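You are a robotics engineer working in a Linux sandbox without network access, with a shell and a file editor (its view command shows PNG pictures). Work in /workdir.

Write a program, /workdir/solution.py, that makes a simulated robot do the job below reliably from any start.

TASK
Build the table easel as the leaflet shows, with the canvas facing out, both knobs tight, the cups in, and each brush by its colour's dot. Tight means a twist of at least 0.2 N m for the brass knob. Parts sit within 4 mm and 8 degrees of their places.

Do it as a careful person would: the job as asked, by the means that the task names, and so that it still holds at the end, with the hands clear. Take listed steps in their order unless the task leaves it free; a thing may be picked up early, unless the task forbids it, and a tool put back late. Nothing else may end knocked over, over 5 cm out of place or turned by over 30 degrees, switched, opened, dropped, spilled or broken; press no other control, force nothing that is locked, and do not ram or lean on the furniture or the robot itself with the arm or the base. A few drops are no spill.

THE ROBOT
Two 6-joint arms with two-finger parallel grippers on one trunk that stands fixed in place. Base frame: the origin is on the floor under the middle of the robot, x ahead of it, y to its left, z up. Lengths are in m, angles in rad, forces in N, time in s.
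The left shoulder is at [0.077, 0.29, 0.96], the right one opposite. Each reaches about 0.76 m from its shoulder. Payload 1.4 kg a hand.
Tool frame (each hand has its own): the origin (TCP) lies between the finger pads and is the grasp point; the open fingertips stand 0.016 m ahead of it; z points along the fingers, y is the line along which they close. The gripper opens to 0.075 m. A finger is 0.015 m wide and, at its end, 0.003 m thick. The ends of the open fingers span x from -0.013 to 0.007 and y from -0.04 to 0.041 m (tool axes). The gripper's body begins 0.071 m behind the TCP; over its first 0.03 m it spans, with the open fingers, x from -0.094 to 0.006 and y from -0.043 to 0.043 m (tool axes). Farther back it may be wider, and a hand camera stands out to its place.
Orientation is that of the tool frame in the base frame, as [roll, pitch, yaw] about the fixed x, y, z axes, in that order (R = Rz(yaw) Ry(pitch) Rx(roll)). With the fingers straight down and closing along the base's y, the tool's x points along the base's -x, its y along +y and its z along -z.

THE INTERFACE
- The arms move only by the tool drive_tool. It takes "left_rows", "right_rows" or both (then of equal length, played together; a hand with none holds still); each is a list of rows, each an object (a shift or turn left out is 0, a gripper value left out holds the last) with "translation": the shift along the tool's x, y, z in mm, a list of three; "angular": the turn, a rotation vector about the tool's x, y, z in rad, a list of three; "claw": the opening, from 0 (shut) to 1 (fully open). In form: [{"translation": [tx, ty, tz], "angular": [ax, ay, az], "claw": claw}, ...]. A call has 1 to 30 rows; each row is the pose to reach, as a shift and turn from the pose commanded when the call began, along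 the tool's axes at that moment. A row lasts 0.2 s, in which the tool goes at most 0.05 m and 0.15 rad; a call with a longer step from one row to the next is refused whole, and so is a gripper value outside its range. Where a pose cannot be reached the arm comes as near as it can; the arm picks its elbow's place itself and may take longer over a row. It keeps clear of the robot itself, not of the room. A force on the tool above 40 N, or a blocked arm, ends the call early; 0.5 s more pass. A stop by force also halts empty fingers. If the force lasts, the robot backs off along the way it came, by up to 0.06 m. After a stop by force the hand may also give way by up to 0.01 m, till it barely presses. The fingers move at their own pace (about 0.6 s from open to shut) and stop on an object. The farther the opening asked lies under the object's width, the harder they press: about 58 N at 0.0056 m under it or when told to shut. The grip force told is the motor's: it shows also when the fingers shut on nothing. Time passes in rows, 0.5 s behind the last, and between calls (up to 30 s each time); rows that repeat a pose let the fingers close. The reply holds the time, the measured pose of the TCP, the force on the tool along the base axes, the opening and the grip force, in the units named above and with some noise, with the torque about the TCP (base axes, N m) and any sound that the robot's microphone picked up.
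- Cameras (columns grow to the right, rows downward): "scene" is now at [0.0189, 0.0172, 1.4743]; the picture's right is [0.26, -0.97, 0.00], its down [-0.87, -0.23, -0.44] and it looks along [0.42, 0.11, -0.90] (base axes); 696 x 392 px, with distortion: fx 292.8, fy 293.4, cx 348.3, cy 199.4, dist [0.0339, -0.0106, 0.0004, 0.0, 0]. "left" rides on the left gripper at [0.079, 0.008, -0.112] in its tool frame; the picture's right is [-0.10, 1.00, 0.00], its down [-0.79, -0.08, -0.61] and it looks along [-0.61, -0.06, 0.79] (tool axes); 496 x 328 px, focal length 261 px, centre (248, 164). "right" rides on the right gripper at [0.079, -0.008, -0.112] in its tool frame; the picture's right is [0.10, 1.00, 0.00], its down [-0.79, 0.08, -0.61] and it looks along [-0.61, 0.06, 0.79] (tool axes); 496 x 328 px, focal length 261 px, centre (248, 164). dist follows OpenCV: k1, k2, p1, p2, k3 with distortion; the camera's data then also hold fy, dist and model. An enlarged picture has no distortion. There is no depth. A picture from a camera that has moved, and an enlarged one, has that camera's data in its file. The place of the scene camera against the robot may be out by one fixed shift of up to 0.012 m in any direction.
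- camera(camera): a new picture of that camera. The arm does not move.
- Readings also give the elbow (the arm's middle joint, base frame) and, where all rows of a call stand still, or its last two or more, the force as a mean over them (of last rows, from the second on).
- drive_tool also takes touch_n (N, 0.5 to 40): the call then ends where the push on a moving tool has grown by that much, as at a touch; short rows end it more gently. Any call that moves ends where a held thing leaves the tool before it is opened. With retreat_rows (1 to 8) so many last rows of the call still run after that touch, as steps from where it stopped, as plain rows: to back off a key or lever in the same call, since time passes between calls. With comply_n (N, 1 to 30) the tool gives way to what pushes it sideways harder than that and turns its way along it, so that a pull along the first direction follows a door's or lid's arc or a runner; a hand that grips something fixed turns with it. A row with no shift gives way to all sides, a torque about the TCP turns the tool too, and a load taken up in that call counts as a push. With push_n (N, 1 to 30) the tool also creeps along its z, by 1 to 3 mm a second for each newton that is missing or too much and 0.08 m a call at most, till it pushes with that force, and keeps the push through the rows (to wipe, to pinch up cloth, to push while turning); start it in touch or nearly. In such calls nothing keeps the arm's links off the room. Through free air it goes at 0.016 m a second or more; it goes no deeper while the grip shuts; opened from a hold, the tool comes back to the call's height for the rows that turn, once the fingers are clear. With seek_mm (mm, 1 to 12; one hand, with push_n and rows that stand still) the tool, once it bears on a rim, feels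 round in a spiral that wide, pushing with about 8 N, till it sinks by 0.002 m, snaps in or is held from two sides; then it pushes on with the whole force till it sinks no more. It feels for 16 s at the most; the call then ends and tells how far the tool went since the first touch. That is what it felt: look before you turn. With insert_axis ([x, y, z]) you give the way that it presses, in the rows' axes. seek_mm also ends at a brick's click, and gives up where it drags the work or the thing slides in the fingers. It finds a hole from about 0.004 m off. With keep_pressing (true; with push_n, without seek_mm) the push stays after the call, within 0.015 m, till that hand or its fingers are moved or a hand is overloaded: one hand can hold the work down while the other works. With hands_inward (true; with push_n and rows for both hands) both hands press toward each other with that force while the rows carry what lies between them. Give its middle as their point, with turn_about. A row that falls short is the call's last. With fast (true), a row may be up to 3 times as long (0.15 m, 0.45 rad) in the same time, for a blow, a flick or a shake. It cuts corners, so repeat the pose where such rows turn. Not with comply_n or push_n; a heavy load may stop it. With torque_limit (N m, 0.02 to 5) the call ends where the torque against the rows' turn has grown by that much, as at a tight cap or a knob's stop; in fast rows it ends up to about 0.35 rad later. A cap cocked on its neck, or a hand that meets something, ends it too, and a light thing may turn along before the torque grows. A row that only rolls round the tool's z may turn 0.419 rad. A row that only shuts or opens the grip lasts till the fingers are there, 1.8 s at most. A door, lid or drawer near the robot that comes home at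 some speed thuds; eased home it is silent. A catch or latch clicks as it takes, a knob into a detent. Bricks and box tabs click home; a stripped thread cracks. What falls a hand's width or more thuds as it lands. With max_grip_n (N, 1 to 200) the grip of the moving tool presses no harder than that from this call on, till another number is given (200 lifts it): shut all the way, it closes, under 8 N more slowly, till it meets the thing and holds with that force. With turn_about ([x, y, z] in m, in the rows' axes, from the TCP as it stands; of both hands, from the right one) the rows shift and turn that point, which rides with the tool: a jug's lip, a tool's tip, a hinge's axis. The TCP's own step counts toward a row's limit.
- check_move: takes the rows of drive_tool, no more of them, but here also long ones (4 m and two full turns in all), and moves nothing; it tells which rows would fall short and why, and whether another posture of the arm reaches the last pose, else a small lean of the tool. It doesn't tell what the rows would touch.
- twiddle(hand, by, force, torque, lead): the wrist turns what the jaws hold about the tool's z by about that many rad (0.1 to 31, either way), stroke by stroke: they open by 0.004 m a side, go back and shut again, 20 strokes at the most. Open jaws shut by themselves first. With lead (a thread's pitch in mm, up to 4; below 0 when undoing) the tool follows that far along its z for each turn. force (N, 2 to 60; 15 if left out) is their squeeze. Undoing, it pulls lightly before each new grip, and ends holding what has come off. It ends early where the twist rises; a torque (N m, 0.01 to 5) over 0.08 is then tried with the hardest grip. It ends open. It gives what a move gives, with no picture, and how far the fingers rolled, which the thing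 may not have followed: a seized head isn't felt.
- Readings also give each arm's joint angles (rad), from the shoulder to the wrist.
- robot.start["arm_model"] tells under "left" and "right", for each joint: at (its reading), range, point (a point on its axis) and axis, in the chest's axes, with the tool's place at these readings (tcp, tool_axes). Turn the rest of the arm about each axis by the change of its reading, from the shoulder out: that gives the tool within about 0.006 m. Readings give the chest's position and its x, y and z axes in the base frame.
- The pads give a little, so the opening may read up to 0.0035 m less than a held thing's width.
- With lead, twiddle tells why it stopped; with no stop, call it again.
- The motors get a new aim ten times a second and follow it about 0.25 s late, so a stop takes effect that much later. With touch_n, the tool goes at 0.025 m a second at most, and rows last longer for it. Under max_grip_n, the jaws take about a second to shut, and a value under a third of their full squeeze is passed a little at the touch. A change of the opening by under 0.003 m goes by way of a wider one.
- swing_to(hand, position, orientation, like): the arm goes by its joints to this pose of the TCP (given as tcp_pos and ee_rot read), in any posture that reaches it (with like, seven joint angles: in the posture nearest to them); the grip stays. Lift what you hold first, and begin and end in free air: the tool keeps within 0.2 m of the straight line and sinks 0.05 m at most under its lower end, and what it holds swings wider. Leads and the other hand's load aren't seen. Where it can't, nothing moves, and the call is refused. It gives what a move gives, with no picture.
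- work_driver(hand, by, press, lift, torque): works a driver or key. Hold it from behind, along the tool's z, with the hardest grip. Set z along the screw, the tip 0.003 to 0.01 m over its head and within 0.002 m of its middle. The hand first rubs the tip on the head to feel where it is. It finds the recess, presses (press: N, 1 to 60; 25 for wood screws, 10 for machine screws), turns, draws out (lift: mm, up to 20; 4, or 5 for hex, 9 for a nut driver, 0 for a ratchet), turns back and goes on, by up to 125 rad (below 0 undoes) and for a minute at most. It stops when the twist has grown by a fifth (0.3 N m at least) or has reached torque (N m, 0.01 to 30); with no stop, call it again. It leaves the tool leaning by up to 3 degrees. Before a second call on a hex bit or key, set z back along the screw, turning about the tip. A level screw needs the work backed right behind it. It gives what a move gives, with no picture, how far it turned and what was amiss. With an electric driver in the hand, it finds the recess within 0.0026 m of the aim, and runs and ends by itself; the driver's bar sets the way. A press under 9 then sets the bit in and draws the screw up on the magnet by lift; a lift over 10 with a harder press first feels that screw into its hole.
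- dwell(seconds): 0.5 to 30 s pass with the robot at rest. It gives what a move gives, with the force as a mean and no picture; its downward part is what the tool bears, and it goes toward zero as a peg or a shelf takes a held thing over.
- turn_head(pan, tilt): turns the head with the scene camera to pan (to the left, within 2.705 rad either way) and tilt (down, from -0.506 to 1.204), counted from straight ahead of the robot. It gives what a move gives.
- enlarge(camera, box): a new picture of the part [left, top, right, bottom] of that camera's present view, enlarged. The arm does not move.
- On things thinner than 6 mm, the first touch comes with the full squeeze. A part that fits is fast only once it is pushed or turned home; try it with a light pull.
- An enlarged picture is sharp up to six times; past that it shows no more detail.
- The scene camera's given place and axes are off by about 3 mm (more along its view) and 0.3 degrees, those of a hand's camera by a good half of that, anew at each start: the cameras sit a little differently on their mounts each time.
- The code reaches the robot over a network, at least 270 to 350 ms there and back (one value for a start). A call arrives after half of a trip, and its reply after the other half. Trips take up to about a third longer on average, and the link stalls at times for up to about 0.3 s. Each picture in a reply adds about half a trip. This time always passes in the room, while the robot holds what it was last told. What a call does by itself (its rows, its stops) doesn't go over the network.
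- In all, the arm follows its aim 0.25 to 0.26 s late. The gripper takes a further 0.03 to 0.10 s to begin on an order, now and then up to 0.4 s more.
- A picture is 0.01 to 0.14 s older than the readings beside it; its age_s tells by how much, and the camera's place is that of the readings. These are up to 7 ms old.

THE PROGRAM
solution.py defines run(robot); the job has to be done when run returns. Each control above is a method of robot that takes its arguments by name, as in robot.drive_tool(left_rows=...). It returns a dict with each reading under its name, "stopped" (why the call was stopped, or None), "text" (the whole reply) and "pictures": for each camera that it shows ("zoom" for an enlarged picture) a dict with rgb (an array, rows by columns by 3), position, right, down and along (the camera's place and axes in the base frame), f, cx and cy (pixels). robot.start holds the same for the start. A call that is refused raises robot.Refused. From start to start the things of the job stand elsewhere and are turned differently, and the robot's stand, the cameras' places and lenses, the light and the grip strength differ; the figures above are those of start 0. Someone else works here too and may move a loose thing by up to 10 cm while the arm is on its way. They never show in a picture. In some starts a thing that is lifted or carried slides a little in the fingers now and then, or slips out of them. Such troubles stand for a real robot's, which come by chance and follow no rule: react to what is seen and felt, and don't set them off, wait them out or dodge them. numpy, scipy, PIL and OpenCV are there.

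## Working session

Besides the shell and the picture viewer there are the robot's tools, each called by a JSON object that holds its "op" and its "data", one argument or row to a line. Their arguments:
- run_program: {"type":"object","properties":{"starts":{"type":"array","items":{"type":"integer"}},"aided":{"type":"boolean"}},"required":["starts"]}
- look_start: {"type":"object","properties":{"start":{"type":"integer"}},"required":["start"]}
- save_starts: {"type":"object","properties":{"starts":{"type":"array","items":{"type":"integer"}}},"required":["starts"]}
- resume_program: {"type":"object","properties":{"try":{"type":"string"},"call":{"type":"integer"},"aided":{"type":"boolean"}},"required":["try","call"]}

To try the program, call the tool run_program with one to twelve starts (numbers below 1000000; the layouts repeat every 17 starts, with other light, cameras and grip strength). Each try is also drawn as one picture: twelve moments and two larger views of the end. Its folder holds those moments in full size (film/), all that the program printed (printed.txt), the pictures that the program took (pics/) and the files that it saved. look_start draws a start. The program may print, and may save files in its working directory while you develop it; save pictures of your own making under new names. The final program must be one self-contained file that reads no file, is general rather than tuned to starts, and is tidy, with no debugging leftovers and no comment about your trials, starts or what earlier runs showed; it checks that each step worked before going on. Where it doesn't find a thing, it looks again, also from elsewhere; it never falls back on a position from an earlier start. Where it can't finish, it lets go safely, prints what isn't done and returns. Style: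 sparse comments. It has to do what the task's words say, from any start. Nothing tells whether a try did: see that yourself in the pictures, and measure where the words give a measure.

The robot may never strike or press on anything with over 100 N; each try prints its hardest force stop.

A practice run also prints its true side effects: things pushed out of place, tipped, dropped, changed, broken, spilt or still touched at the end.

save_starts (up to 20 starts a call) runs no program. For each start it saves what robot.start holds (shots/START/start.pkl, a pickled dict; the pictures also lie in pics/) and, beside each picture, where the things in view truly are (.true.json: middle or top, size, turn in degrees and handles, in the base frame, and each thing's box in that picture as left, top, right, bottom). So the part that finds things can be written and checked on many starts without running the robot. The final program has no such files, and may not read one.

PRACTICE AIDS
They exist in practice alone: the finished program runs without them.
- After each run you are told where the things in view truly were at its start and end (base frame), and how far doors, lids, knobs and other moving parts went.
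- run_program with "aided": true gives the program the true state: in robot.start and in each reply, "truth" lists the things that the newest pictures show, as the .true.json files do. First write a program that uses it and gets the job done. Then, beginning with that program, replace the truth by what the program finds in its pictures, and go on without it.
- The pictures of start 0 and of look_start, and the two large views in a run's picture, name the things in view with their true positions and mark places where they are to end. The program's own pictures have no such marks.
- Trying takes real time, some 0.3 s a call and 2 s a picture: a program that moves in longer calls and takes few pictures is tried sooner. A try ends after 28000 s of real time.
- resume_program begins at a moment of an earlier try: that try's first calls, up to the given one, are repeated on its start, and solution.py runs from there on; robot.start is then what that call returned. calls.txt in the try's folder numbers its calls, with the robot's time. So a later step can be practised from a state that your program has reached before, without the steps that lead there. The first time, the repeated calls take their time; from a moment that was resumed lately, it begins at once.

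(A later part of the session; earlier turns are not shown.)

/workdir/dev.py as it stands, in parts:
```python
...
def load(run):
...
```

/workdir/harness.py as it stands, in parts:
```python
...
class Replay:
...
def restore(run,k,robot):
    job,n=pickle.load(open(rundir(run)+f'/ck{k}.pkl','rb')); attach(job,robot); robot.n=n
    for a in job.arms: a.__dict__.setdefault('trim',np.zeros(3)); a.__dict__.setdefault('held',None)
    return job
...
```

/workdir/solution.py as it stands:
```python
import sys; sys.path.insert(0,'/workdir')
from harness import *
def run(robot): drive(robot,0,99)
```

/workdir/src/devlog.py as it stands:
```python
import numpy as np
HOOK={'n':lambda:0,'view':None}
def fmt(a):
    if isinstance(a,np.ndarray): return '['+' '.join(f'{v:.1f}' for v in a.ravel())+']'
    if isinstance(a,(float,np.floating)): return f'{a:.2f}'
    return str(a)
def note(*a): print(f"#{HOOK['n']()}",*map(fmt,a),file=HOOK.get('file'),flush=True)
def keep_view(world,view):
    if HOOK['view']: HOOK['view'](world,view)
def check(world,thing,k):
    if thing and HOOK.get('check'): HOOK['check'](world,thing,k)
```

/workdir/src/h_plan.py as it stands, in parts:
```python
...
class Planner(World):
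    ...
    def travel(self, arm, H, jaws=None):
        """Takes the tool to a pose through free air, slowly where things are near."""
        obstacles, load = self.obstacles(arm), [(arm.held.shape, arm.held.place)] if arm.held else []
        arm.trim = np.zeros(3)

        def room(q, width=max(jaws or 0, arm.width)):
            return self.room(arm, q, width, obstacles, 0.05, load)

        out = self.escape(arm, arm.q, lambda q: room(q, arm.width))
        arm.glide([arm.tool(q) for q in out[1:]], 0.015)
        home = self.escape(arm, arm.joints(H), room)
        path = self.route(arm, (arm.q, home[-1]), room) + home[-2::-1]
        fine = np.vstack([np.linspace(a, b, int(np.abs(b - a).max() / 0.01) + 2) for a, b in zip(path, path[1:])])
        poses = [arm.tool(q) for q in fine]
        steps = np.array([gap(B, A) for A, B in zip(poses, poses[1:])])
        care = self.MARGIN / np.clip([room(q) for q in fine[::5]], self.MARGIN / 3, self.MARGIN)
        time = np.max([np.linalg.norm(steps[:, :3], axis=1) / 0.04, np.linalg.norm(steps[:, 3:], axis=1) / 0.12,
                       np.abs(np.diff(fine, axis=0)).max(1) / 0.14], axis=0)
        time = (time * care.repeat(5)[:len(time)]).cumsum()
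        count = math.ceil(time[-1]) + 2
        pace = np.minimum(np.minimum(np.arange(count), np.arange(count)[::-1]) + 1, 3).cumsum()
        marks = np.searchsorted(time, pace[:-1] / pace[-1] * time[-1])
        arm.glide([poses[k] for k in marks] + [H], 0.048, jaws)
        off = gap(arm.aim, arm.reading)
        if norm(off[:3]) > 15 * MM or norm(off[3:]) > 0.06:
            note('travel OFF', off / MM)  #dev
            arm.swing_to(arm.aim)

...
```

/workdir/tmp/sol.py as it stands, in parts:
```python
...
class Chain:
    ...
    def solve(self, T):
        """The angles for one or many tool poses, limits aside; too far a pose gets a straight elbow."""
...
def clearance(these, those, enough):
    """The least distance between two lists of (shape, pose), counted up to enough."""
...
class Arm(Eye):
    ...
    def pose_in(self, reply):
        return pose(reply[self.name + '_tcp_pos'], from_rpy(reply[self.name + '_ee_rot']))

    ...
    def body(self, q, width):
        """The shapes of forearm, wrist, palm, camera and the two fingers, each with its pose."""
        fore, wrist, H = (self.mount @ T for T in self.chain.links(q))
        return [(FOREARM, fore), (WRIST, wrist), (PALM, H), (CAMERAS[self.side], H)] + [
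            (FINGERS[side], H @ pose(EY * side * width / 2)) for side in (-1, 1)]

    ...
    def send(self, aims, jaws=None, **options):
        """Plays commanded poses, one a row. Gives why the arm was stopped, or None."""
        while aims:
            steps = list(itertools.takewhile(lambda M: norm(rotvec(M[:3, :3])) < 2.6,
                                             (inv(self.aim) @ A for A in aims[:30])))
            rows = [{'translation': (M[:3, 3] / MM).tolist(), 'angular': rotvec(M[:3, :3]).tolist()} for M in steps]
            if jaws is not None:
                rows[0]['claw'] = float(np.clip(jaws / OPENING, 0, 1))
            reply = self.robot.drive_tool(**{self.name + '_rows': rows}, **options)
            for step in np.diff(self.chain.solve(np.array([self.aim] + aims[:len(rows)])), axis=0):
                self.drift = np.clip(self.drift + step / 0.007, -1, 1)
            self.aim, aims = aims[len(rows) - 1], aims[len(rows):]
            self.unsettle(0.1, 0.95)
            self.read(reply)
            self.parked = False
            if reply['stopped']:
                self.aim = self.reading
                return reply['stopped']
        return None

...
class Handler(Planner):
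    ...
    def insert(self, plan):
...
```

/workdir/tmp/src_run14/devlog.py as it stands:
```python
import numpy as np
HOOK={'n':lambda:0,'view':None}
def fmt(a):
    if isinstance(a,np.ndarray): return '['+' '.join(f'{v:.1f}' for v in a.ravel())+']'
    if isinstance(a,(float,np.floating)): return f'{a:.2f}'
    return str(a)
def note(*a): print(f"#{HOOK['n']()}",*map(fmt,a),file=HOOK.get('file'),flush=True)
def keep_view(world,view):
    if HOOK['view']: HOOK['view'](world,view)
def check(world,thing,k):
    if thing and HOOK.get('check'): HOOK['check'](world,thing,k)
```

```bash
cd /workdir; cat src/g_world.py; cat harness.py stub.py
```

```text
from f_robot import *  #dev


# ---------------------------------------------------------------- finding and following the parts

PARTS = ('canvas', 'ledge', 'clamp', 'rail', *BRUSH_COLOURS, 'upright', 'upright', 'brace',
         'cup', 'cup', 'knob', 'knob', 'peg', 'peg')
RESTS = {  # the ways in which a part can lie, as turns about its y; the usual ones come first
    'canvas': ([0], [90]), 'ledge': ([0], [-90, 90, 164]), 'clamp': ([9.4, 0], [-90, 90, 180]),
    'rail': ([0], [90]), 'brace': ([0], [90]), 'upright': ([0], [90]), 'peg': ([90], [0]),
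    'cup': ([0], [90, 180]), 'knob': ([0], [90, 180]), **{colour: ([0], [90]) for colour in BRUSH_COLOURS}}

SLOTS = {  # where the racks hold parts upright
    'upright': [(0, -190), (70, -190)], 'canvas': [(80, -325)],
    **{colour: [(5, y) for y in (-255, -300, -345, -390)] for colour in BRUSH_COLOURS}}


def resting(kind, degrees):
    """A part's pose on the plane z = 0, its middle over the origin."""
    T = spin(EY, degrees)
    X = apply(T, SHAPES[kind].points)
    return shifted(T, -np.array([*(X.min(0) + X.max(0))[:2] / 2, X[:, 2].min()]))


class World:
    def __init__(self, robot):
        self.robot, self.belief = robot, Belief()
        self.head = Head(robot, self.belief)
        self.arms = [Arm(robot, name, self.belief) for name in ('left', 'right')]
        self.things = [Thing(kind, self.belief) for kind in ('base', *PARTS)]
        self.base, self.kit = self.things[0], None
        self.base.fitted = True

    def known(self):
        return [t for t in self.things if t.place is not None]

    def other(self, arm):
        return self.arms[arm is self.arms[0]]

    def blockers(self, eye, but=None):
        """What hides things from an eye: that which stands in the room, and that which rides with it."""
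        room = [(s, self.kit, -0.3 * MM) for s in PROPS + RACKS if s is not but]
        room += [(t.shape, t.T, (-0.3 if t is self.base else 0.3) * MM) for t in self.known() if t is not but and t.arm is not eye]
        riders = [(t.shape, t.T, 1.5 * MM) for t in self.known() if t is not but and t.arm is eye]
        for arm in self.arms:
            body = arm.body(arm.q, arm.width)
            fingers = [(f.shape, f.T, 1.2 * MM) for f in arm.fingers if f is not but]
            if arm is eye:
                riders += fingers + [(PALM, arm.H, 3 * MM)]
            else:
                room += fingers + [(s, T, 4 * MM) for s, T in body[:4]]
        return room, [(s, inv(eye.camera) @ T, grow) for s, T, grow in riders]

    def weigh(self, views, things, fixtures=(), tries=1500):
        """Fits things, and the cameras along with them, to the views."""
        owners = list(dict.fromkeys(v.eye for v in views)) + things
        L, gain = self.belief.whiten(np.vstack([o.rates() for o in owners]))
        rows = dict(zip(owners, L.reshape(-1, 6, len(L))))
        sights = []
        for v in views:
            sights += [Sight(v, t.shape, t.T, rows[t], rows[v.eye], *self.blockers(v.eye, t), t) for t in things]
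            sights += [Sight(v, s, self.kit, 0 * L[:6], rows[v.eye], *self.blockers(v.eye, s)) for s in fixtures]
        fit = Fit(sights, tries)
        fit.gain = gain
        return fit

    def in_view(self, view, shape, T):
        middle = apply(T, shape.middle)
        depth = (middle - view.T[:3, 3]) @ view.T[:3, 2]
        if depth < shape.radius:
            return depth > -shape.radius
        return view.inside(view.project(middle), -1.3 * shape.radius / depth * view.f)

    def orient(self, view, but=()):
        """Places a camera by the board and the well known parts; parts that are not where they were get doubted."""
        marks = [t for t in self.known() if not t.arm and t not in but and t.doubt() < 1.5 * MM
                 and self.in_view(view, t.shape, t.T)]
        fixtures = [s for s in PROPS + RACKS if self.in_view(view, s, self.kit)] + [MAT]
        for tries in (1500, 6000):
            fit = self.weigh([view], marks, fixtures, tries)
            before = view.T  #dev
            if fit.count < 40 or fit.match > 0.5:
                break
            if view.eye is not self.head and tries == 1500:
                view.eye.unsettle(25)
        if fit.count < 40 or fit.match < 0.5:
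            note('orient FAILED' if fit.count >= 40 else '  orient none', view.eye.name, fit.count, fit.match)  #dev
            return False
        self.belief.learn(fit)
        note('  orient', view.eye.name, fit.count, fit.match, fit.x @ fit.x, gap(view.T, before) / MM)  #dev
        for s in fit.sights:
            if s.thing and len(s.match) > 25 and s.match.mean() < 0.35:
                note('doubt', s.thing.kind, len(s.match), s.match.mean())  #dev
                s.thing.blur(spread(2, 0.03))
        self.balance(view)
        return True

    def balance(self, view):
        grid = itertools.product(np.linspace(MAT.low[0], MAT.high[0], 22)[1:-1], np.linspace(-0.4, 0.4, 60), [0])
        X = apply(self.kit, list(grid))
        X = X[Sight(view, MAT, self.kit, None, None, *self.blockers(view.eye)).shown(X, view.T)]
        if len(X) > 200:
            view.eye.gains = MAT_COLOUR / np.median(view.rgb[view.pixels(view.project(X))], axis=0)

    def follow(self, thing, views, tries=1500):
        """Refines a part's pose. True if it was seen, False if it is not there, None if it is out of sight."""
        views = [v for v in views if self.in_view(v, thing.shape, thing.T)]
        if not views:
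            return None
        fit = self.weigh(views, [thing], tries=tries)
        before = thing.T  #dev
        if fit.count < 16:
            return None
        seen = fit.match > 0.5 + 2 / fit.count and fit.colour() > 0.3
        if seen:
            self.belief.learn(fit)
        note('  follow' if seen else 'follow FAILED', thing.kind, *[f'{s.view.eye.name[0]}{len(s.match)}:{s.match.sum() / max(len(s.match), 1):.2f}/{getattr(s, "b", 0):.1f}' for s in fit.sights], 'col', fit.colour(), 'x2', fit.x @ fit.x, gap(thing.T, before) / MM)  #dev
        return bool(seen)

    def look(self, views, thing=None):
        """Takes in new views. Tells whether the given part was seen in them."""
        for view in views:
            self.orient(view, [thing])
        seen = self.follow(thing, views) if thing else None
        for other in self.known():
            if other is not thing and not other.arm and other.doubt() > 1.5 * MM:
                self.follow(other, views, 500)
        for view in views:  #dev
            keep_view(self, view)  #dev
        check(self, thing, len(views))  #dev
        return seen

    def find_kit(self, view):
        """Finds the green mat and fits the board's outlines to the picture."""
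        hsv = cv2.cvtColor(cv2.GaussianBlur(view.rgb.astype(np.float32), (0, 0), 1.2), cv2.COLOR_RGB2HSV)
        best = None
        for hues in ((62, 172), (100, 200), (48, 120)):
            mask = cv2.morphologyEx(cv2.inRange(hsv, (hues[0], 0.08, 50), (hues[1], 0.34, 220)),
                                    cv2.MORPH_OPEN, np.ones((3, 3)))
            _, labels, stats, _ = cv2.connectedComponentsWithStats(mask)
            for label in np.flatnonzero(stats[1:, cv2.CC_STAT_AREA] > 3000) + 1:
                eye = view.T[:3, 3]
                flat = view.on_level(np.argwhere(labels == label)[:, ::-1], eye[2] - 1) - eye
                a, b, c, _ = cv2.boxPoints(cv2.minAreaRect(flat[:, :2].astype(np.float32)))
                short, long = sorted((a - b, c - b), key=norm)
                middle = eye + np.array([*(a + c) / 2, -1]) * (MAT.high[1] - MAT.low[1]) / norm(long)
                for turn in (0, math.pi):
                    kit = pose(middle, rot(EZ * (heading(short) + turn))) @ pose(-EX * MAT.middle[0])
                    moves = np.diag([0.015, 0.015, 0.015, 0, 0, 0.03])
                    fit = Fit([Sight(view, s, kit, moves, 0 * moves) for s in [MAT, self.base.shape] + RACKS], 4000)
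                    if best is None or fit.match > best[0]:
                        best = fit.match, nudged(kit, moves @ fit.x)
            if best and best[0] > 0.55:
                note('kit', best[0], best[1][:3, 3] / MM, heading(best[1][:3, 0]) / DEG)  #dev
                self.kit = best[1]
                self.base.put(self.kit, spread((0.3, 0.3, 0.05), (0, 0, 0.002)))
                self.balance(view)
                return True
        return False

    def likely_poses(self, thing, view, rests):
        """Poses on the table at which the part's outline and colour fit a view, the best first."""
        shape, eye = thing.shape, view.T[:3, 3]
        paint = shape.paints[0]
        mask = view.painted(paint).astype(np.uint8)
        lookalikes = [(t.shape, t.T) for t in self.known() if paint in t.shape.paints or t.kind == 'canvas']
        for s, T in lookalikes:
            for corners in s.corners:
                if ((apply(T, corners) - eye) @ view.T[:3, 2]).min() > 0.03:
                    cv2.fillConvexPoly(mask, cv2.convexHull(view.project(apply(T, corners)).astype(np.int32)), 0)
        near = cv2.blur(mask.astype(np.float32), (int(0.012 * view.f / (eye[2] - self.kit[2, 3])) + 1,) * 2) > 0.15
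        grid = np.stack(np.meshgrid(np.arange(-0.3, 0.24, 0.003), np.arange(-0.62, 0.66, 0.003), [0.0]), -1)
        grid = apply(self.kit, grid.reshape(-1, 3))
        found, still = [], np.zeros((6, 1))
        for degrees in rests:
            rest = resting(thing.kind, degrees)
            heart = apply(rest, shape.spots[shape.paints == paint, :3].mean(0))
            rest = shifted(rest, -heart * [1, 1, 0])
            uv = view.project(grid + EZ * heart[2])
            places = grid[view.inside(uv) & near[view.pixels(uv)]]
            cells, members = np.unique((places[:, :2] / 0.12).round(), axis=0, return_inverse=True)
            reach = np.linalg.norm(apply(rest, shape.points)[:, :2], axis=1).max()
            turns = 1 if thing.kind in ROUND and degrees != 90 else 4 * int(np.clip(reach / 0.004, 4, 18))
            for cell, yaw in itertools.product(range(len(cells)), np.arange(turns) * 360 / turns):
                here, lie = places[members.ravel() == cell], pose(R=self.kit[:3, :3]) @ spin(EZ, yaw) @ rest
                scale = view.f / norm(here.mean(0) - eye)
                sight = Sight(view, shape, shifted(lie, here.mean(0)), still, still)
                sight.prepare(np.zeros(1), shape.radius * scale / 6)
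                if len(sight.X) > 15:
                    v, u = view.pixels(view.project(sight.X + (here - here.mean(0))[:, None]))
                    score = (1 / (1 + (view.distances()[way_of(sight.normal), v, u] / (0.002 * scale)) ** 2)).mean(1)
                    found += [(score[k], shifted(lie, here[k])) for k in np.argsort(-score)[:12:3]]
        chosen = []
        for score, T in sorted(found, key=lambda f: -f[0])[:400]:
            if score > 0.4 and len(chosen) < 10 and all(
                    norm(apply(T, shape.middle) - apply(U, shape.middle)) > 0.008 or norm(gap(T, U)[3:]) > 0.6 for U in chosen):
                chosen.append(T)
        return [self.set_down(thing, T, eye) for T in chosen]

    def set_down(self, thing, T, eye):
        """Slides a pose along the line of sight onto the lowest level at which the part has room."""
        racked = T[2, 2] > 0.9 and thing.shape.high[2] > 0.09
        below = [(s, self.kit) for s in [MAT] + ([] if racked else [self.base.shape] + PROPS + RACKS)]
        ray = apply(T, thing.shape.middle) - eye
        foot = apply(T, thing.shape.points)[:, 2].min() - self.kit[2, 3]
        for level in (-MAT_THICK, 0, REST_HEIGHT + thing.shape.low[2] / MM, REST_HEIGHT, 19, BASE_TOP):
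            lower = shifted(T, ray * (level * MM - foot) / ray[2])
            if clearance([(thing.shape, shifted(lower, EZ * up)) for up in (0, 0.005, 0.01)], below, 0) > -2 * MM:
                break
        return lower

    def best_pose(self, thing, poses, view):
        """Fits the part from each pose; gives the poses that are borne out, the best first."""
        fits = []
        for T in poses:
            self.suppose(thing, T)
            fit = self.weigh([view], [thing], tries=400)
            T = nudged(T, fit.sights[0].moves @ fit.x)
            others = [(t.shape, t.T) for t in self.known()[1:] if t is not thing] + [(LEAFLET, self.kit)]
            if fit.count > 15 and fit.evidence() > 0 and clearance([(thing.shape, T)], others, 0) > -4 * MM:
                fits.append((fit.evidence(), T))
        thing.place = None
        return [T for _, T in sorted(fits, key=lambda f: -f[0])]

    def suppose(self, thing, T):
        lean = min(0.2, 0.004 / thing.shape.radius)
        thing.put(T, spread(3, np.array([lean, lean, 0.12])))

    def confirm(self, thing, eye):
        close = eye.picture(apply(thing.T, thing.shape.points))
        seen = self.follow(thing, [close])
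        keep_view(self, close)  #dev
        return seen

    def find_at(self, thing, views, poses):
        """Looks for a part at some given poses, as in its rack."""
        taken, fits = [t.middle for t in self.known() if t is not thing], []
        for T in poses:
            thing.put(T, spread(1, 0.015))
            shown = [v for v in views if self.in_view(v, thing.shape, T)]
            if shown and all(norm(thing.middle - middle) > 0.012 for middle in taken):
                fit = self.weigh(shown, [thing], tries=300)
                if fit.count > 15 and fit.match > 0.5 and fit.colour() > 0.5:
                    fits.append((fit.evidence(), T))
        for _, T in sorted(fits, key=lambda f: -f[0])[:2]:
            thing.put(T, spread(1, 0.015))
            if self.confirm(thing, views[0].eye):
                return True
        thing.forget()
        return False

    def find(self, thing, views, hints=()):
        """Looks for a part all over the views, and confirms it in an enlarged picture."""
        if self.find_at(thing, views, [self.kit @ at_mm(*slot) for slot in SLOTS.get(thing.kind, ())] + list(hints)):
            return True
        for rests in RESTS[thing.kind]:
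            for view in views:
                poses = self.best_pose(thing, self.likely_poses(thing, view, rests), view)
                for _ in range(2):
                    if not poses:
                        break
                    middle = apply(poses[0], thing.shape.middle)
                    close = view.eye.picture(apply(poses[0], thing.shape.points))
                    here = [norm(apply(T, thing.shape.middle) - middle) < 0.02 for T in poses]
                    for T in self.best_pose(thing, itertools.compress(poses, here), close)[:1]:
                        self.suppose(thing, T)
                        if self.follow(thing, [close]):
                            keep_view(self, close)  #dev
                            return True
                    thing.place = None
                    poses = [T for T, done in zip(poses, here) if not done]
        return False

    def keep_up(self):
        """Looks from above whether board, easel or loose parts have moved. Gives the parts that are gone."""
        robot = [(self.head.block, self.head.camera[:3, 3])] + [(arm.mount_block, arm.chain.shoulder) for arm in self.arms]
        easel = [(t.block, t.T[:3, 3]) for t in self.known() if t.fitted]
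        view = self.head.picture(apply(self.kit, [*MAT.points, (0, 0, 0.25)]), 0.02)
        for members, seen in ((robot, lambda: self.orient(view, self.things)), (easel, lambda: self.follow(self.base, [view]))):
            for shift in (0.4, 6, 30):
                self.belief.jolt(members, self.kit[:3, 3], spread((shift, shift, 0), (0, 0, shift / 300)))
                if seen() is not False:
                    break
        for thing in self.known()[1:]:
            thing.blur(spread(0.15, 0.003))
        self.look([view])
        gone = []
        for thing in self.known():
            if not thing.fitted and self.in_view(view, thing.shape, thing.T):
                fit = self.weigh([view], [thing], tries=0)
                if fit.count > 8 and (fit.match < 0.5 or fit.colour() < 0.4):
                    note('suspect', thing.kind, fit.count, fit.match, fit.colour())  #dev
                    thing.blur(spread(2, 0.04))
                    if self.confirm(thing, self.head) is False:
                        thing.forget()
                        gone.append(thing)
        return gone

    def overviews(self):
        """Three enlarged pictures that cover the table round the mat."""
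        views = []
        for y in (-0.33, 0.35, 0.0):
            corners = [(x, y + dy, z) for x, z in ((-0.25, 0), (0.1, 0.2)) for dy in (-0.22, 0.22)]
            views.append(self.head.picture(apply(self.kit, corners), 0.0))
            self.orient(views[-1])
        return views
"""dev harness: logging, recording, truth checks, checkpoints"""
import sys,os; sys.path[:0]=['/workdir','/workdir/src']
os.environ['OMP_NUM_THREADS']='1'; os.environ['OPENBLAS_NUM_THREADS']='1'
from dev import *
import devlog
from j_job import *
cv2.setNumThreads(1)
KIND={'easel upright':'upright','ledge peg':'peg','bottom brace':'brace','canvas ledge':'ledge','canvas clamp':'clamp','top rail':'rail','painted canvas':'canvas','dipping cup':'cup','brass knob':'knob'}
def overlay(w,v,sc=1):
    im=v.rgb.copy() if sc==1 else cv2.resize(v.rgb,None,fx=sc,fy=sc,interpolation=cv2.INTER_CUBIC); z=np.zeros((6,1))
    for o,sh,T in [(t,t.shape,t.T) for t in w.known()+w.arms[0].fingers+w.arms[1].fingers]+[(s,s,w.kit) for s in [MAT]+PROPS+RACKS]:
        if not w.in_view(v,sh,T): continue
        s=Sight(v,sh,T,z,z,*w.blockers(v.eye,o)); s.prepare(np.zeros(1),4)
        for u,vv in ((s.uv+0.5)*sc-0.5).round().astype(int): im[vv,u]=(0,255,255); im[vv,u+1]=(0,0,255)
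    return im
def keep(w,v):
    os.makedirs(OUT[0],exist_ok=True); cv2.imwrite(f'{OUT[0]}/{v.n:04d}{v.eye.name[0]}.png',overlay(w,v)[:,:,::-1],[cv2.IMWRITE_PNG_COMPRESSION,1])
OUT=['ov']
def compare(w,truth,K):
    out=[]
    for t in truth:
        k=KIND.get(t['name'],t['name'].split()[0]); c=np.array(t['centre'])-K
        d=[(norm(apply(inv(w.kit),x.middle)-c),x) for x in w.known() if x.kind==k]
        if not d: out.append(f'{k}:MISSING'); continue
        e,x=min(d,key=lambda a:a[0]); tl=angle(x.T[:3,2],EZ)/DEG; dy=(heading(x.T[:3,1])/DEG-180-t['yaw']+180)%360-180
        if e>0.0015 or abs(tl-t['tilt'])>3 or (k in('clamp','ledge','canvas') and abs(dy)>3): out.append(f"{k}:{devlog.fmt((apply(inv(w.kit),x.middle)-c)*1000)} tilt {tl:.0f}/{t['tilt']} dyaw {dy:.0f}")
    note('TRUTH',len(w.known()),*out)
KITS={(.52,.1):(0,7,11,14),(.42,0):(1,12,16),(.57,0):(2,),(.47,.05):(3,15),(.47,0):(4,5),(.37,.15):(6,),(.42,.05):(8,10),(.47,.15):(9,),(.52,0):(13,)}
def true_kit(w): return np.array([*min(KITS,key=lambda k:norm(w.kit[:2,3]-k)),.749])
def check_truth(w,x,k):
    K=true_kit(w); m=apply(inv(w.kit),x.middle)
    c=[(norm(np.array(t['centre'])-K-m),t) for n,tr in getattr(w.robot,'truths',[])[-k:] for t in tr if KIND.get(t['name'],t['name'].split()[0])==x.kind]
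    if c:
        e,t=min(c,key=lambda a:a[0]); R=w.kit[:3,:3].T@x.T[:3,:3]
        if e<.04: note('     true',(np.array(t['centre'])-K)/MM,'err',(m-t['centre']+K)/MM,f"tilt {angle(R[:,2],EZ)/DEG:.1f}/{t['tilt']}",*([] if x.kind in ROUND else [f"dyaw {(heading(R[:,1])/DEG-t['yaw']+90)%180-90:.1f}"]))
def attach(job,robot):
    job.robot=job.head.robot=robot
    for a in job.arms: a.robot=robot
def setup(robot):
    robot=Rec(robot); devlog.HOOK.update(n=lambda:robot.n,file=open('log.txt','w'),view=keep,check=check_truth); return robot
class Replay:
    Refused=type('Refused',(Exception,),{})
    def __init__(s,run): s.C=load(run); s.start=s.C[0][2]; s.n=s.n0=0
    def __getattr__(s,name):
        def call(**kw):
            s.n+=1; nm,k,r=s.C[s.n-s.n0]; assert nm==name,(s.n,nm,name)
            if isinstance(r,str): raise s.Refused(r)
            return r
        return call
def checkpoint(job,robot,k):
    attach(job,None); pickle.dump((job,robot.n),open(f'ck{k}.pkl','wb')); attach(job,robot)
def restore(run,k,robot):
    job,n=pickle.load(open(rundir(run)+f'/ck{k}.pkl','rb')); attach(job,robot); robot.n=n
    for a in job.arms: a.__dict__.setdefault('trim',np.zeros(3)); a.__dict__.setdefault('held',None)
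    return job
def final(job):
    job.keep_up(); r=job.robot.enlarge(camera='scene',box=[int(v) for v in np.clip(np.concatenate([f(job.head.whole.project(apply(job.kit,[(-.12,.15,0),(-.12,-.15,0),(0,.15,.27),(0,-.15,.27)])),axis=0) for f in(np.min,np.max)]),0,[696,392]*2)])
    note('FINAL',*[f"{t['name']}{devlog.fmt((np.array(t['centre'])-true_kit(job))/MM)}{t['tilt']}" for t in r.get('truth') or []])
def drive(robot,first=0,last=99,src=None):
    import traceback
    robot=setup(robot); t0=time.time()
    try:
        if src: job=restore(src,first,robot)
        else:
            job=Job(robot); job.survey()
            tr=robot.start.get('truth') or []; b=[t for t in tr if t['name']=='bottom brace']
            if b: b=b[0]['centre']; compare(job,tr,np.array([b[0]+.03,b[1]-.19,.749]))
        for k,(name,action) in list(enumerate(job.steps()))[first:last+2]:
            checkpoint(job,robot,k); note('STEP',k,name,'real',round(time.time()-t0),'cpu',round(time.process_time()))
            if k<=last and not job.carry_out(name,action): note('GAVE UP',name); break
        if last==99: job.withdraw(); final(job)
    except Exception: note('CRASH',traceback.format_exc(-3))
import sys
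a=sys.argv[1:]
open('/workdir/solution.py','w').write(f"import sys; sys.path.insert(0,'/workdir')\nfrom harness import *\ndef run(robot): drive(robot,{','.join(a)})\n")
```

```bash
cd /workdir; grep -n -E "STEP|PLAN|SETBACK|travel OFF|stopped|RESULT|FINAL" runs/017_start1/log.txt | cut -c1-220 | head -70
```

```text
45:#36 STEP 0 board within reach real 90 cpu 16
47:#36 STEP 1 left upright real 90 cpu 16
51:#37 PLAN right 1.25 [-1.7 0.0 131.0] z [8.7 0.0 -5.0] jaws 36.00 seat 0.00 
110:#74 RESULT upright [1.6 0.6 0.5 1.5 -4.4 6.7]
111:#74 STEP 2 right upright real 224 cpu 22
115:#75 PLAN right 1.18 [-1.7 0.0 131.0] z [8.7 0.0 -5.0] jaws 36.00 seat 0.00 
166:#109 RESULT upright [-0.0 -0.4 0.9 -2.8 -4.2 8.1]
167:#109 STEP 3 brace real 350 cpu 26
171:#110 PLAN left 2.49 [-2.7 22.8 18.5] z [2.0 -2.6 -9.4] jaws 49.56 seat 0.00 
220:#145 RESULT brace [0.5 -0.7 -0.0 2.0 -21.1 4.5]
221:#145 STEP 4 left peg real 510 cpu 34
225:#146 PLAN left 2.82 [-8.4 0.0 -22.0] z [7.7 -4.5 -4.5] jaws 30.00 seat 0.00 
227:#148 travel OFF [-37.8 -40.4 -0.1 -102.4 -135.8 334.9]
228:#149 SETBACK left peg it found no way there; nothing moved
232:#150 PLAN left 2.84 [-8.4 0.0 -22.0] z [7.7 -4.5 -4.6] jaws 30.00 seat 0.00 
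234:#151 travel OFF [-38.0 -39.5 -0.2 -102.9 -135.6 337.1]
235:#152 SETBACK left peg it found no way there; nothing moved
239:#153 PLAN left 2.84 [-8.4 0.0 -22.0] z [7.7 -4.5 -4.6] jaws 30.00 seat 0.00 
241:#154 travel OFF [-38.1 -40.8 0.4 -100.6 -138.3 339.0]
242:#155 SETBACK left peg it found no way there; nothing moved
246:#156 PLAN left 2.84 [-8.4 0.0 -22.0] z [7.7 -4.5 -4.6] jaws 30.00 seat 0.00 
248:#157 travel OFF [-38.5 -40.1 -1.5 -105.3 -132.9 336.3]
249:#158 SETBACK left peg it found no way there; nothing moved
253:#159 PLAN left 2.84 [-8.4 0.0 -22.0] z [7.6 -4.5 -4.6] jaws 30.00 seat 0.00 
255:#160 travel OFF [-38.7 -39.8 0.1 -102.7 -133.5 341.0]
256:#161 SETBACK left peg it found no way there; nothing moved
260:#162 PLAN left 2.85 [-8.4 0.0 -22.0] z [7.6 -4.6 -4.6] jaws 30.00 seat 0.00 
262:#163 travel OFF [-38.9 -40.4 5.2 -108.7 -139.0 346.7]
263:#164 SETBACK left peg it found no way there; nothing moved
267:#165 PLAN left 2.85 [-8.4 0.0 -22.0] z [7.6 -4.6 -4.6] jaws 30.00 seat 0.00 
269:#166 travel OFF [-37.6 -40.9 6.7 -109.3 -147.3 344.3]
270:#167 SETBACK left peg it found no way there; nothing moved
275:#168 PLAN left 2.85 [-8.4 0.0 -22.0] z [7.6 -4.6 -4.6] jaws 30.00 seat 0.00 
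277:#169 travel OFF [-37.4 -41.8 4.5 -108.5 -145.5 341.3]
278:#170 SETBACK left peg it found no way there; nothing moved
281:#172 travel OFF [-283.4 660.9 129.4 -44.2 289.8 1838.8]
289:#175 FINAL easel upright[0.0 -70.0 119.0]0 ledge peg[-126.0 -220.0 7.0]90 easel upright[0.0 70.0 119.0]0 ledge peg[-126.0 -280.0 7.0]90 bottom brace[0.0 0.0 34.0]0 canvas ledge[-30.0 254.0 22.0]0 canvas clamp[-30.0 3
```

```bash
cd /workdir; cat dev.py | head -60; cat > tmp/a.py <<'E'
import sys; sys.path.insert(0,'/workdir')
from harness import *
np.set_printoptions(precision=3,suppress=True,linewidth=200)
for run in ('17_1','17_5','17_9','17_2'):
    C=load(run)
    print('=====',run)
    import re,collections
    seen=collections.Counter()
    for i,(nm,kw,r) in enumerate(C):
        if isinstance(r,str): 
            seen['REF '+r]+=1; continue
        if nm in('drive_tool','swing_to'):
            t=r['text'].split('time_s')[0]
            key=re.sub(r'[-\d.]+','#',t)[:300]
            if not seen[key]: print(i,nm,t[:500].replace('\n',' | '))
            seen[key]+=1
E
python tmp/a.py
```

```text
import sys, pickle, time
sys.path.insert(0,'/workdir/src')
import numpy as np
np.set_printoptions(precision=4,suppress=True,linewidth=170)
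class Rec:
    """records every call and reply"""
    def __init__(s, robot):
        s._r=robot; s.truths=[]; s.start=robot.start; s.Refused=robot.Refused
        s._f=open('calls.pkl','wb'); pickle.dump(('start',{},robot.start),s._f); s.n=0
    def __getattr__(s,name):
        def call(**kw):
            s.n+=1
            try: r=getattr(s._r,name)(**kw)
            except s.Refused as e:
                pickle.dump((name,kw,str(e)),s._f); s._f.flush(); raise
            r2=dict(r)
            if r.get('pictures'): s.truths=s.truths[-2:]+[(s.n,r.get('truth') or [])]
            if r.get('pictures'):
                import cv2
                r2['pictures']={k:dict(p,rgb=cv2.imencode('.png',p['rgb'])[1].tobytes()) for k,p in r['pictures'].items()}
            pickle.dump((name,kw,r2),s._f); s._f.flush()
            return r
        return call
def rundir(run):
    import glob
    a=str(run).split('_'); return sorted(glob.glob(f'/workdir/runs/{int(a[0]):03d}_start'+(a[1] if len(a)>1 else '*')) or glob.glob(f'/workdir/runs/{int(a[0]):03d}_*'))[0]
def load(run):
    import glob,cv2
    f=open(rundir(run)+'/calls.pkl','rb'); out=[]
    while True:
        try: c=pickle.load(f)
        except EOFError: return out
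        if isinstance(c[2],dict):
            for p in c[2].get('pictures',{}).values():
                if isinstance(p['rgb'],bytes): p['rgb']=cv2.imdecode(np.frombuffer(p['rgb'],np.uint8),1)
        out.append(c)
def draw(view, items, sc=2, T=None, blockers=(), step=3):
    """items: (shape,T) list"""
    import cv2
    from e_vision import Sight
    im=cv2.resize(view.rgb,None,fx=sc,fy=sc,interpolation=cv2.INTER_CUBIC)
    for k,(sh,Tb) in enumerate(items):
        s=Sight(view,sh,Tb,np.zeros((6,1)),blockers=list(blockers)+[(a,b,-0.0003) for j,(a,b) in enumerate(items) if j!=k]); s.prepare(np.zeros(1),step)
        for u,v in (s.uv+0.5)*sc-0.5:
            im[int(round(v)),int(round(u))]=(0,0,255); im[int(round(v)),int(round(u))+1]=(0,255,255)
    return im
def save(name,ims,cols=2):
    import cv2
    if not isinstance(ims,list): ims=[ims]
    h=max(i.shape[0] for i in ims); w=max(i.shape[1] for i in ims); cols=min(cols,len(ims))
    W=np.zeros((h*((len(ims)+cols-1)//cols),w*cols,3),np.uint8)
    for k,i in enumerate(ims): W[h*(k//cols):h*(k//cols)+i.shape[0],w*(k%cols):w*(k%cols)+i.shape[1]]=i
    cv2.imwrite(f'/workdir/tmp/{name}.png',W[:,:,::-1])
===== 17_1
1 swing_to 
===== 17_5
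1 swing_to 
===== 17_9
1 swing_to 
===== 17_2
1 swing_to 
```

```bash
cd /workdir; cat > tmp/a.py <<'E'
import sys; sys.path.insert(0,'/workdir')
from harness import *
np.set_printoptions(precision=3,suppress=True,linewidth=200)
import re,collections
seen=collections.Counter()
for run in ('17_1','17_5','17_9','17_2'):
    C=load(run)
    print('=====',run)
    for i,(nm,kw,r) in enumerate(C):
        if isinstance(r,str): 
            seen['REF '+r]+=1; continue
        if nm in('drive_tool','swing_to'):
            for t in r['text'].split('\n'):
                if re.match(r'(left_|right_|time_s|chest|head)',t): continue
                key=re.sub(r'[-\d.]+','#',t)[:300]
                if not seen[key]: print(i,nm,t[:500].replace('\n',' | '))
                seen[key]+=1
print(seen)
print(load('17_1')[148][2].keys())
E
python tmp/a.py
```

```text
===== 17_1
27 drive_tool left joints allow a turn about the tool's z of: [2.269, -2.269]
32 drive_tool right joints allow a turn about the tool's z of: [2.269, -2.269]
148 drive_tool left hand out of reach, approached as far as the arm can: row 16 (row 16: the arm would meet the robot's body; short by 0.014 m and 0.087 rad)
171 drive_tool left hand out of reach, approached as far as the arm can: row 8 (row 8: the arm is stretched; short by 0.041 m and 0.07 rad)
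===== 17_5
176 drive_tool left hand out of reach, approached as far as the arm can: row 27 (row 27: joint 4 at its end (1 is at the shoulder); short by 0.007 m and 0.035 rad)
===== 17_9
146 swing_to stops so far: 1
146 swing_to stopped (left hand): the arm was blocked (hand on the robot's body); the commanded pose is now the measured one
321 drive_tool right hand out of reach, approached as far as the arm can: row 14 (row 14: the arm would meet the robot's body; short by 0.003 m and 0.0 rad)
===== 17_2
60 drive_tool stopped in row 20 (left hand): the arm was blocked; the commanded pose is now the measured one
630 drive_tool stopped in row 19 (left hand): the held thing left the tool; the commanded pose is now the measured one
Counter({'stops so far: #': 911, "right joints allow a turn about the tool's z of: [#, #]": 599, "left joints allow a turn about the tool's z of: [#, #]": 574, 'REF it found no way there; nothing moved': 24, "left hand out of reach, approached as far as the arm can: row # (row #: the arm would meet the robot's body; short by # m and # rad)": 4, 'stopped in row # (left hand): the held thing left the tool; the commanded pose is now the measured one': 4, 'left hand out of reach, approached as far as the arm can: row # (row #: joint # at its end (# is at the shoulder); short by # m and # rad)': 3, "stopped (left hand): the arm was blocked (hand on the robot's body); the commanded pose is now the measured one": 2, 'left hand out of reach, approached as far as the arm can: row # (row #: the arm is stretched; short by # m and # rad)': 1, "right hand out of reach, approached as far as the arm can: row # (row #: the arm would meet the robot's body; short by # m and # rad)": 1, 'stopped in row # (left hand): the arm was blocked; the commanded pose is now the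 measured one': 1})
dict_keys(['stopped', 'text', 'time_s', 'left_tcp_pos', 'left_ee_rot', 'left_force', 'left_torque', 'left_gripper_width', 'left_finger_force', 'left_joint angles', 'left_elbow', 'left hand out of reach, approached as far as the arm can', 'right_tcp_pos', 'right_ee_rot', 'right_force', 'right_torque', 'right_gripper_width', 'right_finger_force', 'right_joint angles', 'right_elbow', "left joints allow a turn about the tool's z of", 'chest position', 'chest axes', 'head pan, tilt', 'truth', 'pictures'])
```

```bash
cd /workdir; cat > tmp/a.py <<'E'
import sys; sys.path.insert(0,'/workdir')
from harness import *
np.set_printoptions(precision=3,suppress=True,linewidth=200)
for run,k,rng,side in (('17_1',4,range(146,152),0),('17_5',4,range(174,180),0),('17_9',3,range(143,149),0),('17_9',5,range(319,324),1)):
    C=load(run); j=restore(run,k,Replay(run)); a=j.arms[side]
    print('=====',run)
    for i in rng:
        nm,kw,r=C[i]
        if isinstance(r,str) or 'left_tcp_pos' not in r: print(i,nm,r if isinstance(r,str) else ''); continue
        P=a.pose_in(r); q=a.chain.solve(P)
        a.mount=np.eye(4)
        cl=[clearance([b],[(TRUNK,np.eye(4))],.1)/MM for b in a.body(q,r[a.name+'_gripper_width'])]
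        print(i,nm,list(kw)[0],P[:3,3],'z',P[:3,2],'q',q,'cl',np.array(cl).round(),[v for kk,v in r.items() if 'reach' in kk],r['stopped'])
E
python tmp/a.py;  grep -n -E "STEP|PLAN|SETBACK|travel OFF|stopped|RESULT|FINAL" runs/017_start5/log.txt | cut -c1-220 | head -24;  grep -n -E "STEP|PLAN|SETBACK|travel OFF|stopped|RESULT|FINAL|gripped" runs/017_start9/log.txt | cut -c1-220 | head -44
```

```text
===== 17_1
146 enlarge 
147 drive_tool left_rows [0.34  0.029 0.83 ] z [ 0.145 -0.225 -0.963] q [-0.828  0.461  0.3   -1.028 -0.046 -0.766] cl [100. 100. 100. 100. 100. 100.] [] None
148 drive_tool left_rows [ 0.314 -0.171  0.807] z [ 0.633 -0.144 -0.76 ] q [-1.201  0.911 -0.292 -1.065  0.568  0.678] cl [ 67.  68.  65.  24. 100. 100.] ["row 16 (row 16: the arm would meet the robot's body; short by 0.014 m and 0.087 rad)"] None
149 swing_to it found no way there; nothing moved
150 enlarge 
151 drive_tool left_rows [ 0.314 -0.172  0.807] z [ 0.633 -0.145 -0.76 ] q [-1.201  0.914 -0.297 -1.064  0.568  0.676] cl [ 67.  67.  65.  25. 100. 100.] [] None
===== 17_5
174 drive_tool left_rows [ 0.334 -0.173  0.818] z [ 0.756 -0.105 -0.646] q [-1.21   0.913 -0.27  -1.157  0.735  0.729] cl [ 64.  61.  59.  38. 100. 100.] [] None
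175 swing_to it found no way there; nothing moved
176 drive_tool left_rows [0.496 0.406 1.113] z [ 0.559 -0.216 -0.801] q [ 0.388  0.676 -1.156 -0.018 -0.424 -0.026] cl [100. 100. 100. 100. 100. 100.] ['row 27 (row 27: joint 4 at its end (1 is at the shoulder); short by 0.007 m and 0.035 rad)'] None
177 drive_tool left_rows [0.496 0.415 1.108] z [ 0.552 -0.181 -0.814] q [ 0.397  0.667 -1.122 -0.04  -0.39  -0.013] cl [100. 100. 100. 100. 100. 100.] ['row 1 (row 1: joint 4 at its end (1 is at the shoulder); short by 0.02 m and 0.087 rad)'] None
178 swing_to hand [0.202 0.579 1.032] z [ 0.194  0.333 -0.923] q [ 1.107 -0.025  0.081 -0.451 -0.025 -0.034] cl [100. 100. 100. 100. 100. 100.] [] None
179 enlarge 
===== 17_9
143 enlarge 
144 drive_tool left_rows [0.388 0.177 0.824] z [ 0.134 -0.246 -0.96 ] q [-0.391  0.326  0.519 -1.069 -0.177 -1.199] cl [100. 100. 100. 100. 100. 100.] [] None
145 drive_tool left_rows [ 0.316 -0.042  0.815] z [ 0.556  0.027 -0.831] q [-1.059  0.604  0.177 -1.072  0.521  0.791] cl [100.  89.  78.  23. 100. 100.] ["row 19 (row 19: the arm would meet the robot's body; short by 0.007 m and 0.035 rad)"] None
146 swing_to hand [ 0.316 -0.042  0.815] z [ 0.556  0.026 -0.831] q [-1.057  0.602  0.178 -1.073  0.52   0.787] cl [100.  89.  77.  23. 100. 100.] [] stopped (left hand): the arm was blocked (hand on the robot's body); the commanded pose is now the measured one
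147 camera 
148 drive_tool left_rows [ 0.324 -0.044  0.805] z [ 0.548  0.012 -0.836] q [-1.039  0.634  0.17  -1.115  0.498  0.764] cl [100.  76.  88.  28. 100. 100.] [] None
===== 17_9
319 enlarge 
320 drive_tool left_rows [0.413 0.196 0.822] z [ 0.777  0.446 -0.444] q [ 1.005  0.875  0.129 -2.065 -0.43  -1.175] cl [ 86.  83. 100.  94. 100. 100.] [] None
321 drive_tool right_rows [ 0.325 -0.059  0.806] z [ 0.745 -0.063 -0.664] q [ 0.979  0.342  0.78  -1.623 -0.712 -0.78 ] cl [ 86.  57.  55.  26. 100. 100.] ["row 14 (row 14: the arm would meet the robot's body; short by 0.003 m and 0.0 rad)"] None
322 swing_to it found no way there; nothing moved
323 enlarge 
46:#36 STEP 0 board within reach real 94 cpu 17
48:#36 STEP 1 left upright real 94 cpu 17
52:#37 PLAN right 1.32 [-1.7 0.0 131.0] z [8.7 0.0 -5.0] jaws 36.00 seat 0.00 
111:#76 RESULT upright [0.9 0.4 -0.9 0.5 -1.8 1.8]
112:#76 STEP 2 right upright real 239 cpu 22
116:#77 PLAN right 1.26 [-1.7 0.0 131.0] z [8.7 0.0 -5.0] jaws 36.00 seat 0.00 
170:#114 RESULT upright [-0.2 -0.1 0.3 -1.6 1.5 -3.5]
171:#114 STEP 3 brace real 363 cpu 27
175:#115 PLAN left 2.80 [-2.7 22.8 18.5] z [2.0 -2.6 -9.4] jaws 49.56 seat 0.53 
222:#150 RESULT brace [-0.4 -0.8 0.4 -1.9 -18.9 4.7]
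223:#150 STEP 4 left peg real 517 cpu 34
227:#151 PLAN left 2.88 [-7.5 0.0 -22.6] z [8.2 0.0 -5.7] jaws 30.00 seat 0.00 
229:#153 travel OFF [-30.2 -47.5 -20.4 -102.4 -134.2 207.9]
230:#154 SETBACK left peg it found no way there; nothing moved
234:#155 PLAN left 3.01 [-6.5 0.0 -23.3] z [8.6 0.1 -5.0] jaws 30.00 seat 0.00 
235:#156 travel OFF [-33.1 -43.3 -20.7 -99.8 -137.0 203.1]
236:#157 SETBACK left peg it found no way there; nothing moved
240:#158 PLAN left 3.00 [-6.5 0.0 -23.3] z [8.6 0.1 -5.0] jaws 30.00 seat 0.00 
241:#159 travel OFF [-32.6 -44.3 -19.8 -102.3 -134.2 208.9]
242:#160 SETBACK left peg it found no way there; nothing moved
246:#161 PLAN left 3.01 [-6.5 0.0 -23.3] z [8.6 0.1 -5.0] jaws 30.00 seat 0.00 
247:#162 travel OFF [-32.4 -42.8 -20.4 -101.6 -136.5 209.6]
248:#163 SETBACK left peg it found no way there; nothing moved
252:#164 PLAN left 3.00 [-6.5 0.0 -23.3] z [8.6 0.1 -5.1] jaws 30.00 seat 0.00 
47:#36 STEP 0 board within reach real 96 cpu 17
49:#36 STEP 1 left upright real 96 cpu 17
54:#37 PLAN left 1.32 [-1.7 0.0 131.0] z [8.7 -0.0 -5.0] jaws 36.00 seat 0.00 
64:#44 gripped 19.10 20.00 50.00 [0.0 -0.5 0.2]
109:#73 RESULT upright [0.3 0.0 -0.6 1.2 -1.5 8.1]
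110:#73 STEP 2 right upright real 232 cpu 21
114:#74 PLAN left 1.41 [-1.7 0.0 131.0] z [8.7 -0.0 -5.0] jaws 36.00 seat 0.00 
122:#81 gripped 19.10 20.00 49.70 [-2.6 2.1 0.5]
168:#109 RESULT upright [-0.1 -0.2 0.5 -2.3 1.3 8.4]
169:#109 STEP 3 brace real 361 cpu 25
173:#110 PLAN left 2.20 [-2.7 22.8 18.5] z [2.0 -2.6 -9.4] jaws 49.56 seat 0.00 
181:#117 gripped 32.30 33.56 50.00 [-1.3 -0.2 0.5]
219:#142 RESULT brace [-0.2 0.6 0.3 1.2 -20.2 5.8]
220:#142 STEP 4 left peg real 514 cpu 32
224:#143 PLAN left 2.61 [-10.0 0.0 -20.4] z [6.4 -5.4 -5.4] jaws 30.00 seat 0.00 
226:#145 travel OFF [-15.7 -20.1 -21.9 -87.1 -71.4 121.1]
237:#155 gripped 0.00 14.00 37.10 [-0.3 1.5 1.1]
238:#157 SETBACK left peg the grasp missed
243:#159 travel OFF [-281.4 379.5 -19.3 -108.1 -110.7 1254.2]
248:#164 PLAN left 2.48 [-9.2 0.0 -21.2] z [7.1 -4.9 -5.0] jaws 30.00 seat 0.00 
250:#165 travel OFF [-25.5 -14.4 -12.2 4.0 15.2 -71.4]
259:#173 gripped 0.00 14.00 38.80 [0.1 -0.5 0.3]
260:#175 SETBACK left peg the grasp missed
267:#178 travel OFF [26.4 -8.2 -8.4 0.1 15.5 -75.1]
272:#183 PLAN right 1.99 [-8.4 0.0 -22.0] z [7.6 4.6 -4.5] jaws 30.00 seat 0.00 
281:#190 gripped 12.70 14.00 49.80 [-1.6 -0.2 1.6]
424:#284 SETBACK left peg it does not go in
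429:#285 PLAN right 2.33 [-8.4 0.0 -22.0] z [7.7 4.5 -4.6] jaws 30.00 seat 0.00 
435:#291 gripped 12.70 14.00 49.80 [-0.9 0.1 1.2]
481:#318 RESULT peg [-1.5 -1.0 0.4 17.8 -11.1 18.9]
482:#318 STEP 5 right peg real 1097 cpu 60
487:#319 PLAN right 2.42 [-9.2 0.0 -21.2] z [7.1 4.9 -5.0] jaws 30.00 seat 0.00 
489:#321 travel OFF [-32.3 -13.7 -16.2 74.4 79.1 10.0]
490:#322 SETBACK right peg it found no way there; nothing moved
495:#323 PLAN right 2.42 [-9.2 0.0 -21.2] z [7.1 4.9 -5.0] jaws 30.00 seat 0.00 
497:#324 travel OFF [-31.9 -14.0 -16.3 77.2 79.0 6.4]
498:#325 SETBACK right peg it found no way there; nothing moved
503:#326 PLAN right 2.42 [-9.2 0.0 -21.2] z [7.1 4.9 -5.0] jaws 30.00 seat 0.00 
505:#327 travel OFF [-32.7 -14.7 -16.8 74.2 74.7 9.6]
506:#328 SETBACK right peg it found no way there; nothing moved
511:#329 PLAN right 2.42 [-9.2 0.0 -21.2] z [7.1 4.9 -5.0] jaws 30.00 seat 0.00 
513:#330 travel OFF [-33.6 -14.9 -16.3 68.4 79.7 4.1]
514:#331 SETBACK right peg it found no way there; nothing moved
519:#332 PLAN right 2.42 [-9.2 0.0 -21.2] z [7.1 4.9 -5.0] jaws 30.00 seat 0.00 
```

```bash
cd /workdir; ls runs/017_start5 runs/017_start5/film | head -50
```

```text
runs/017_start5:
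calls.pkl
calls.txt
ck0.pkl
ck1.pkl
ck2.pkl
ck3.pkl
ck4.pkl
film
film.png
log.txt
ov
pics
printed.txt
solution.py

runs/017_start5/film:
00_0s.png
01_13s.png
02_39s.png
03_56s.png
04_83s.png
05_99s.png
06_125s.png
07_150s.png
08_191s.png
09_228s.png
10_286s.png
11_329s.png
```

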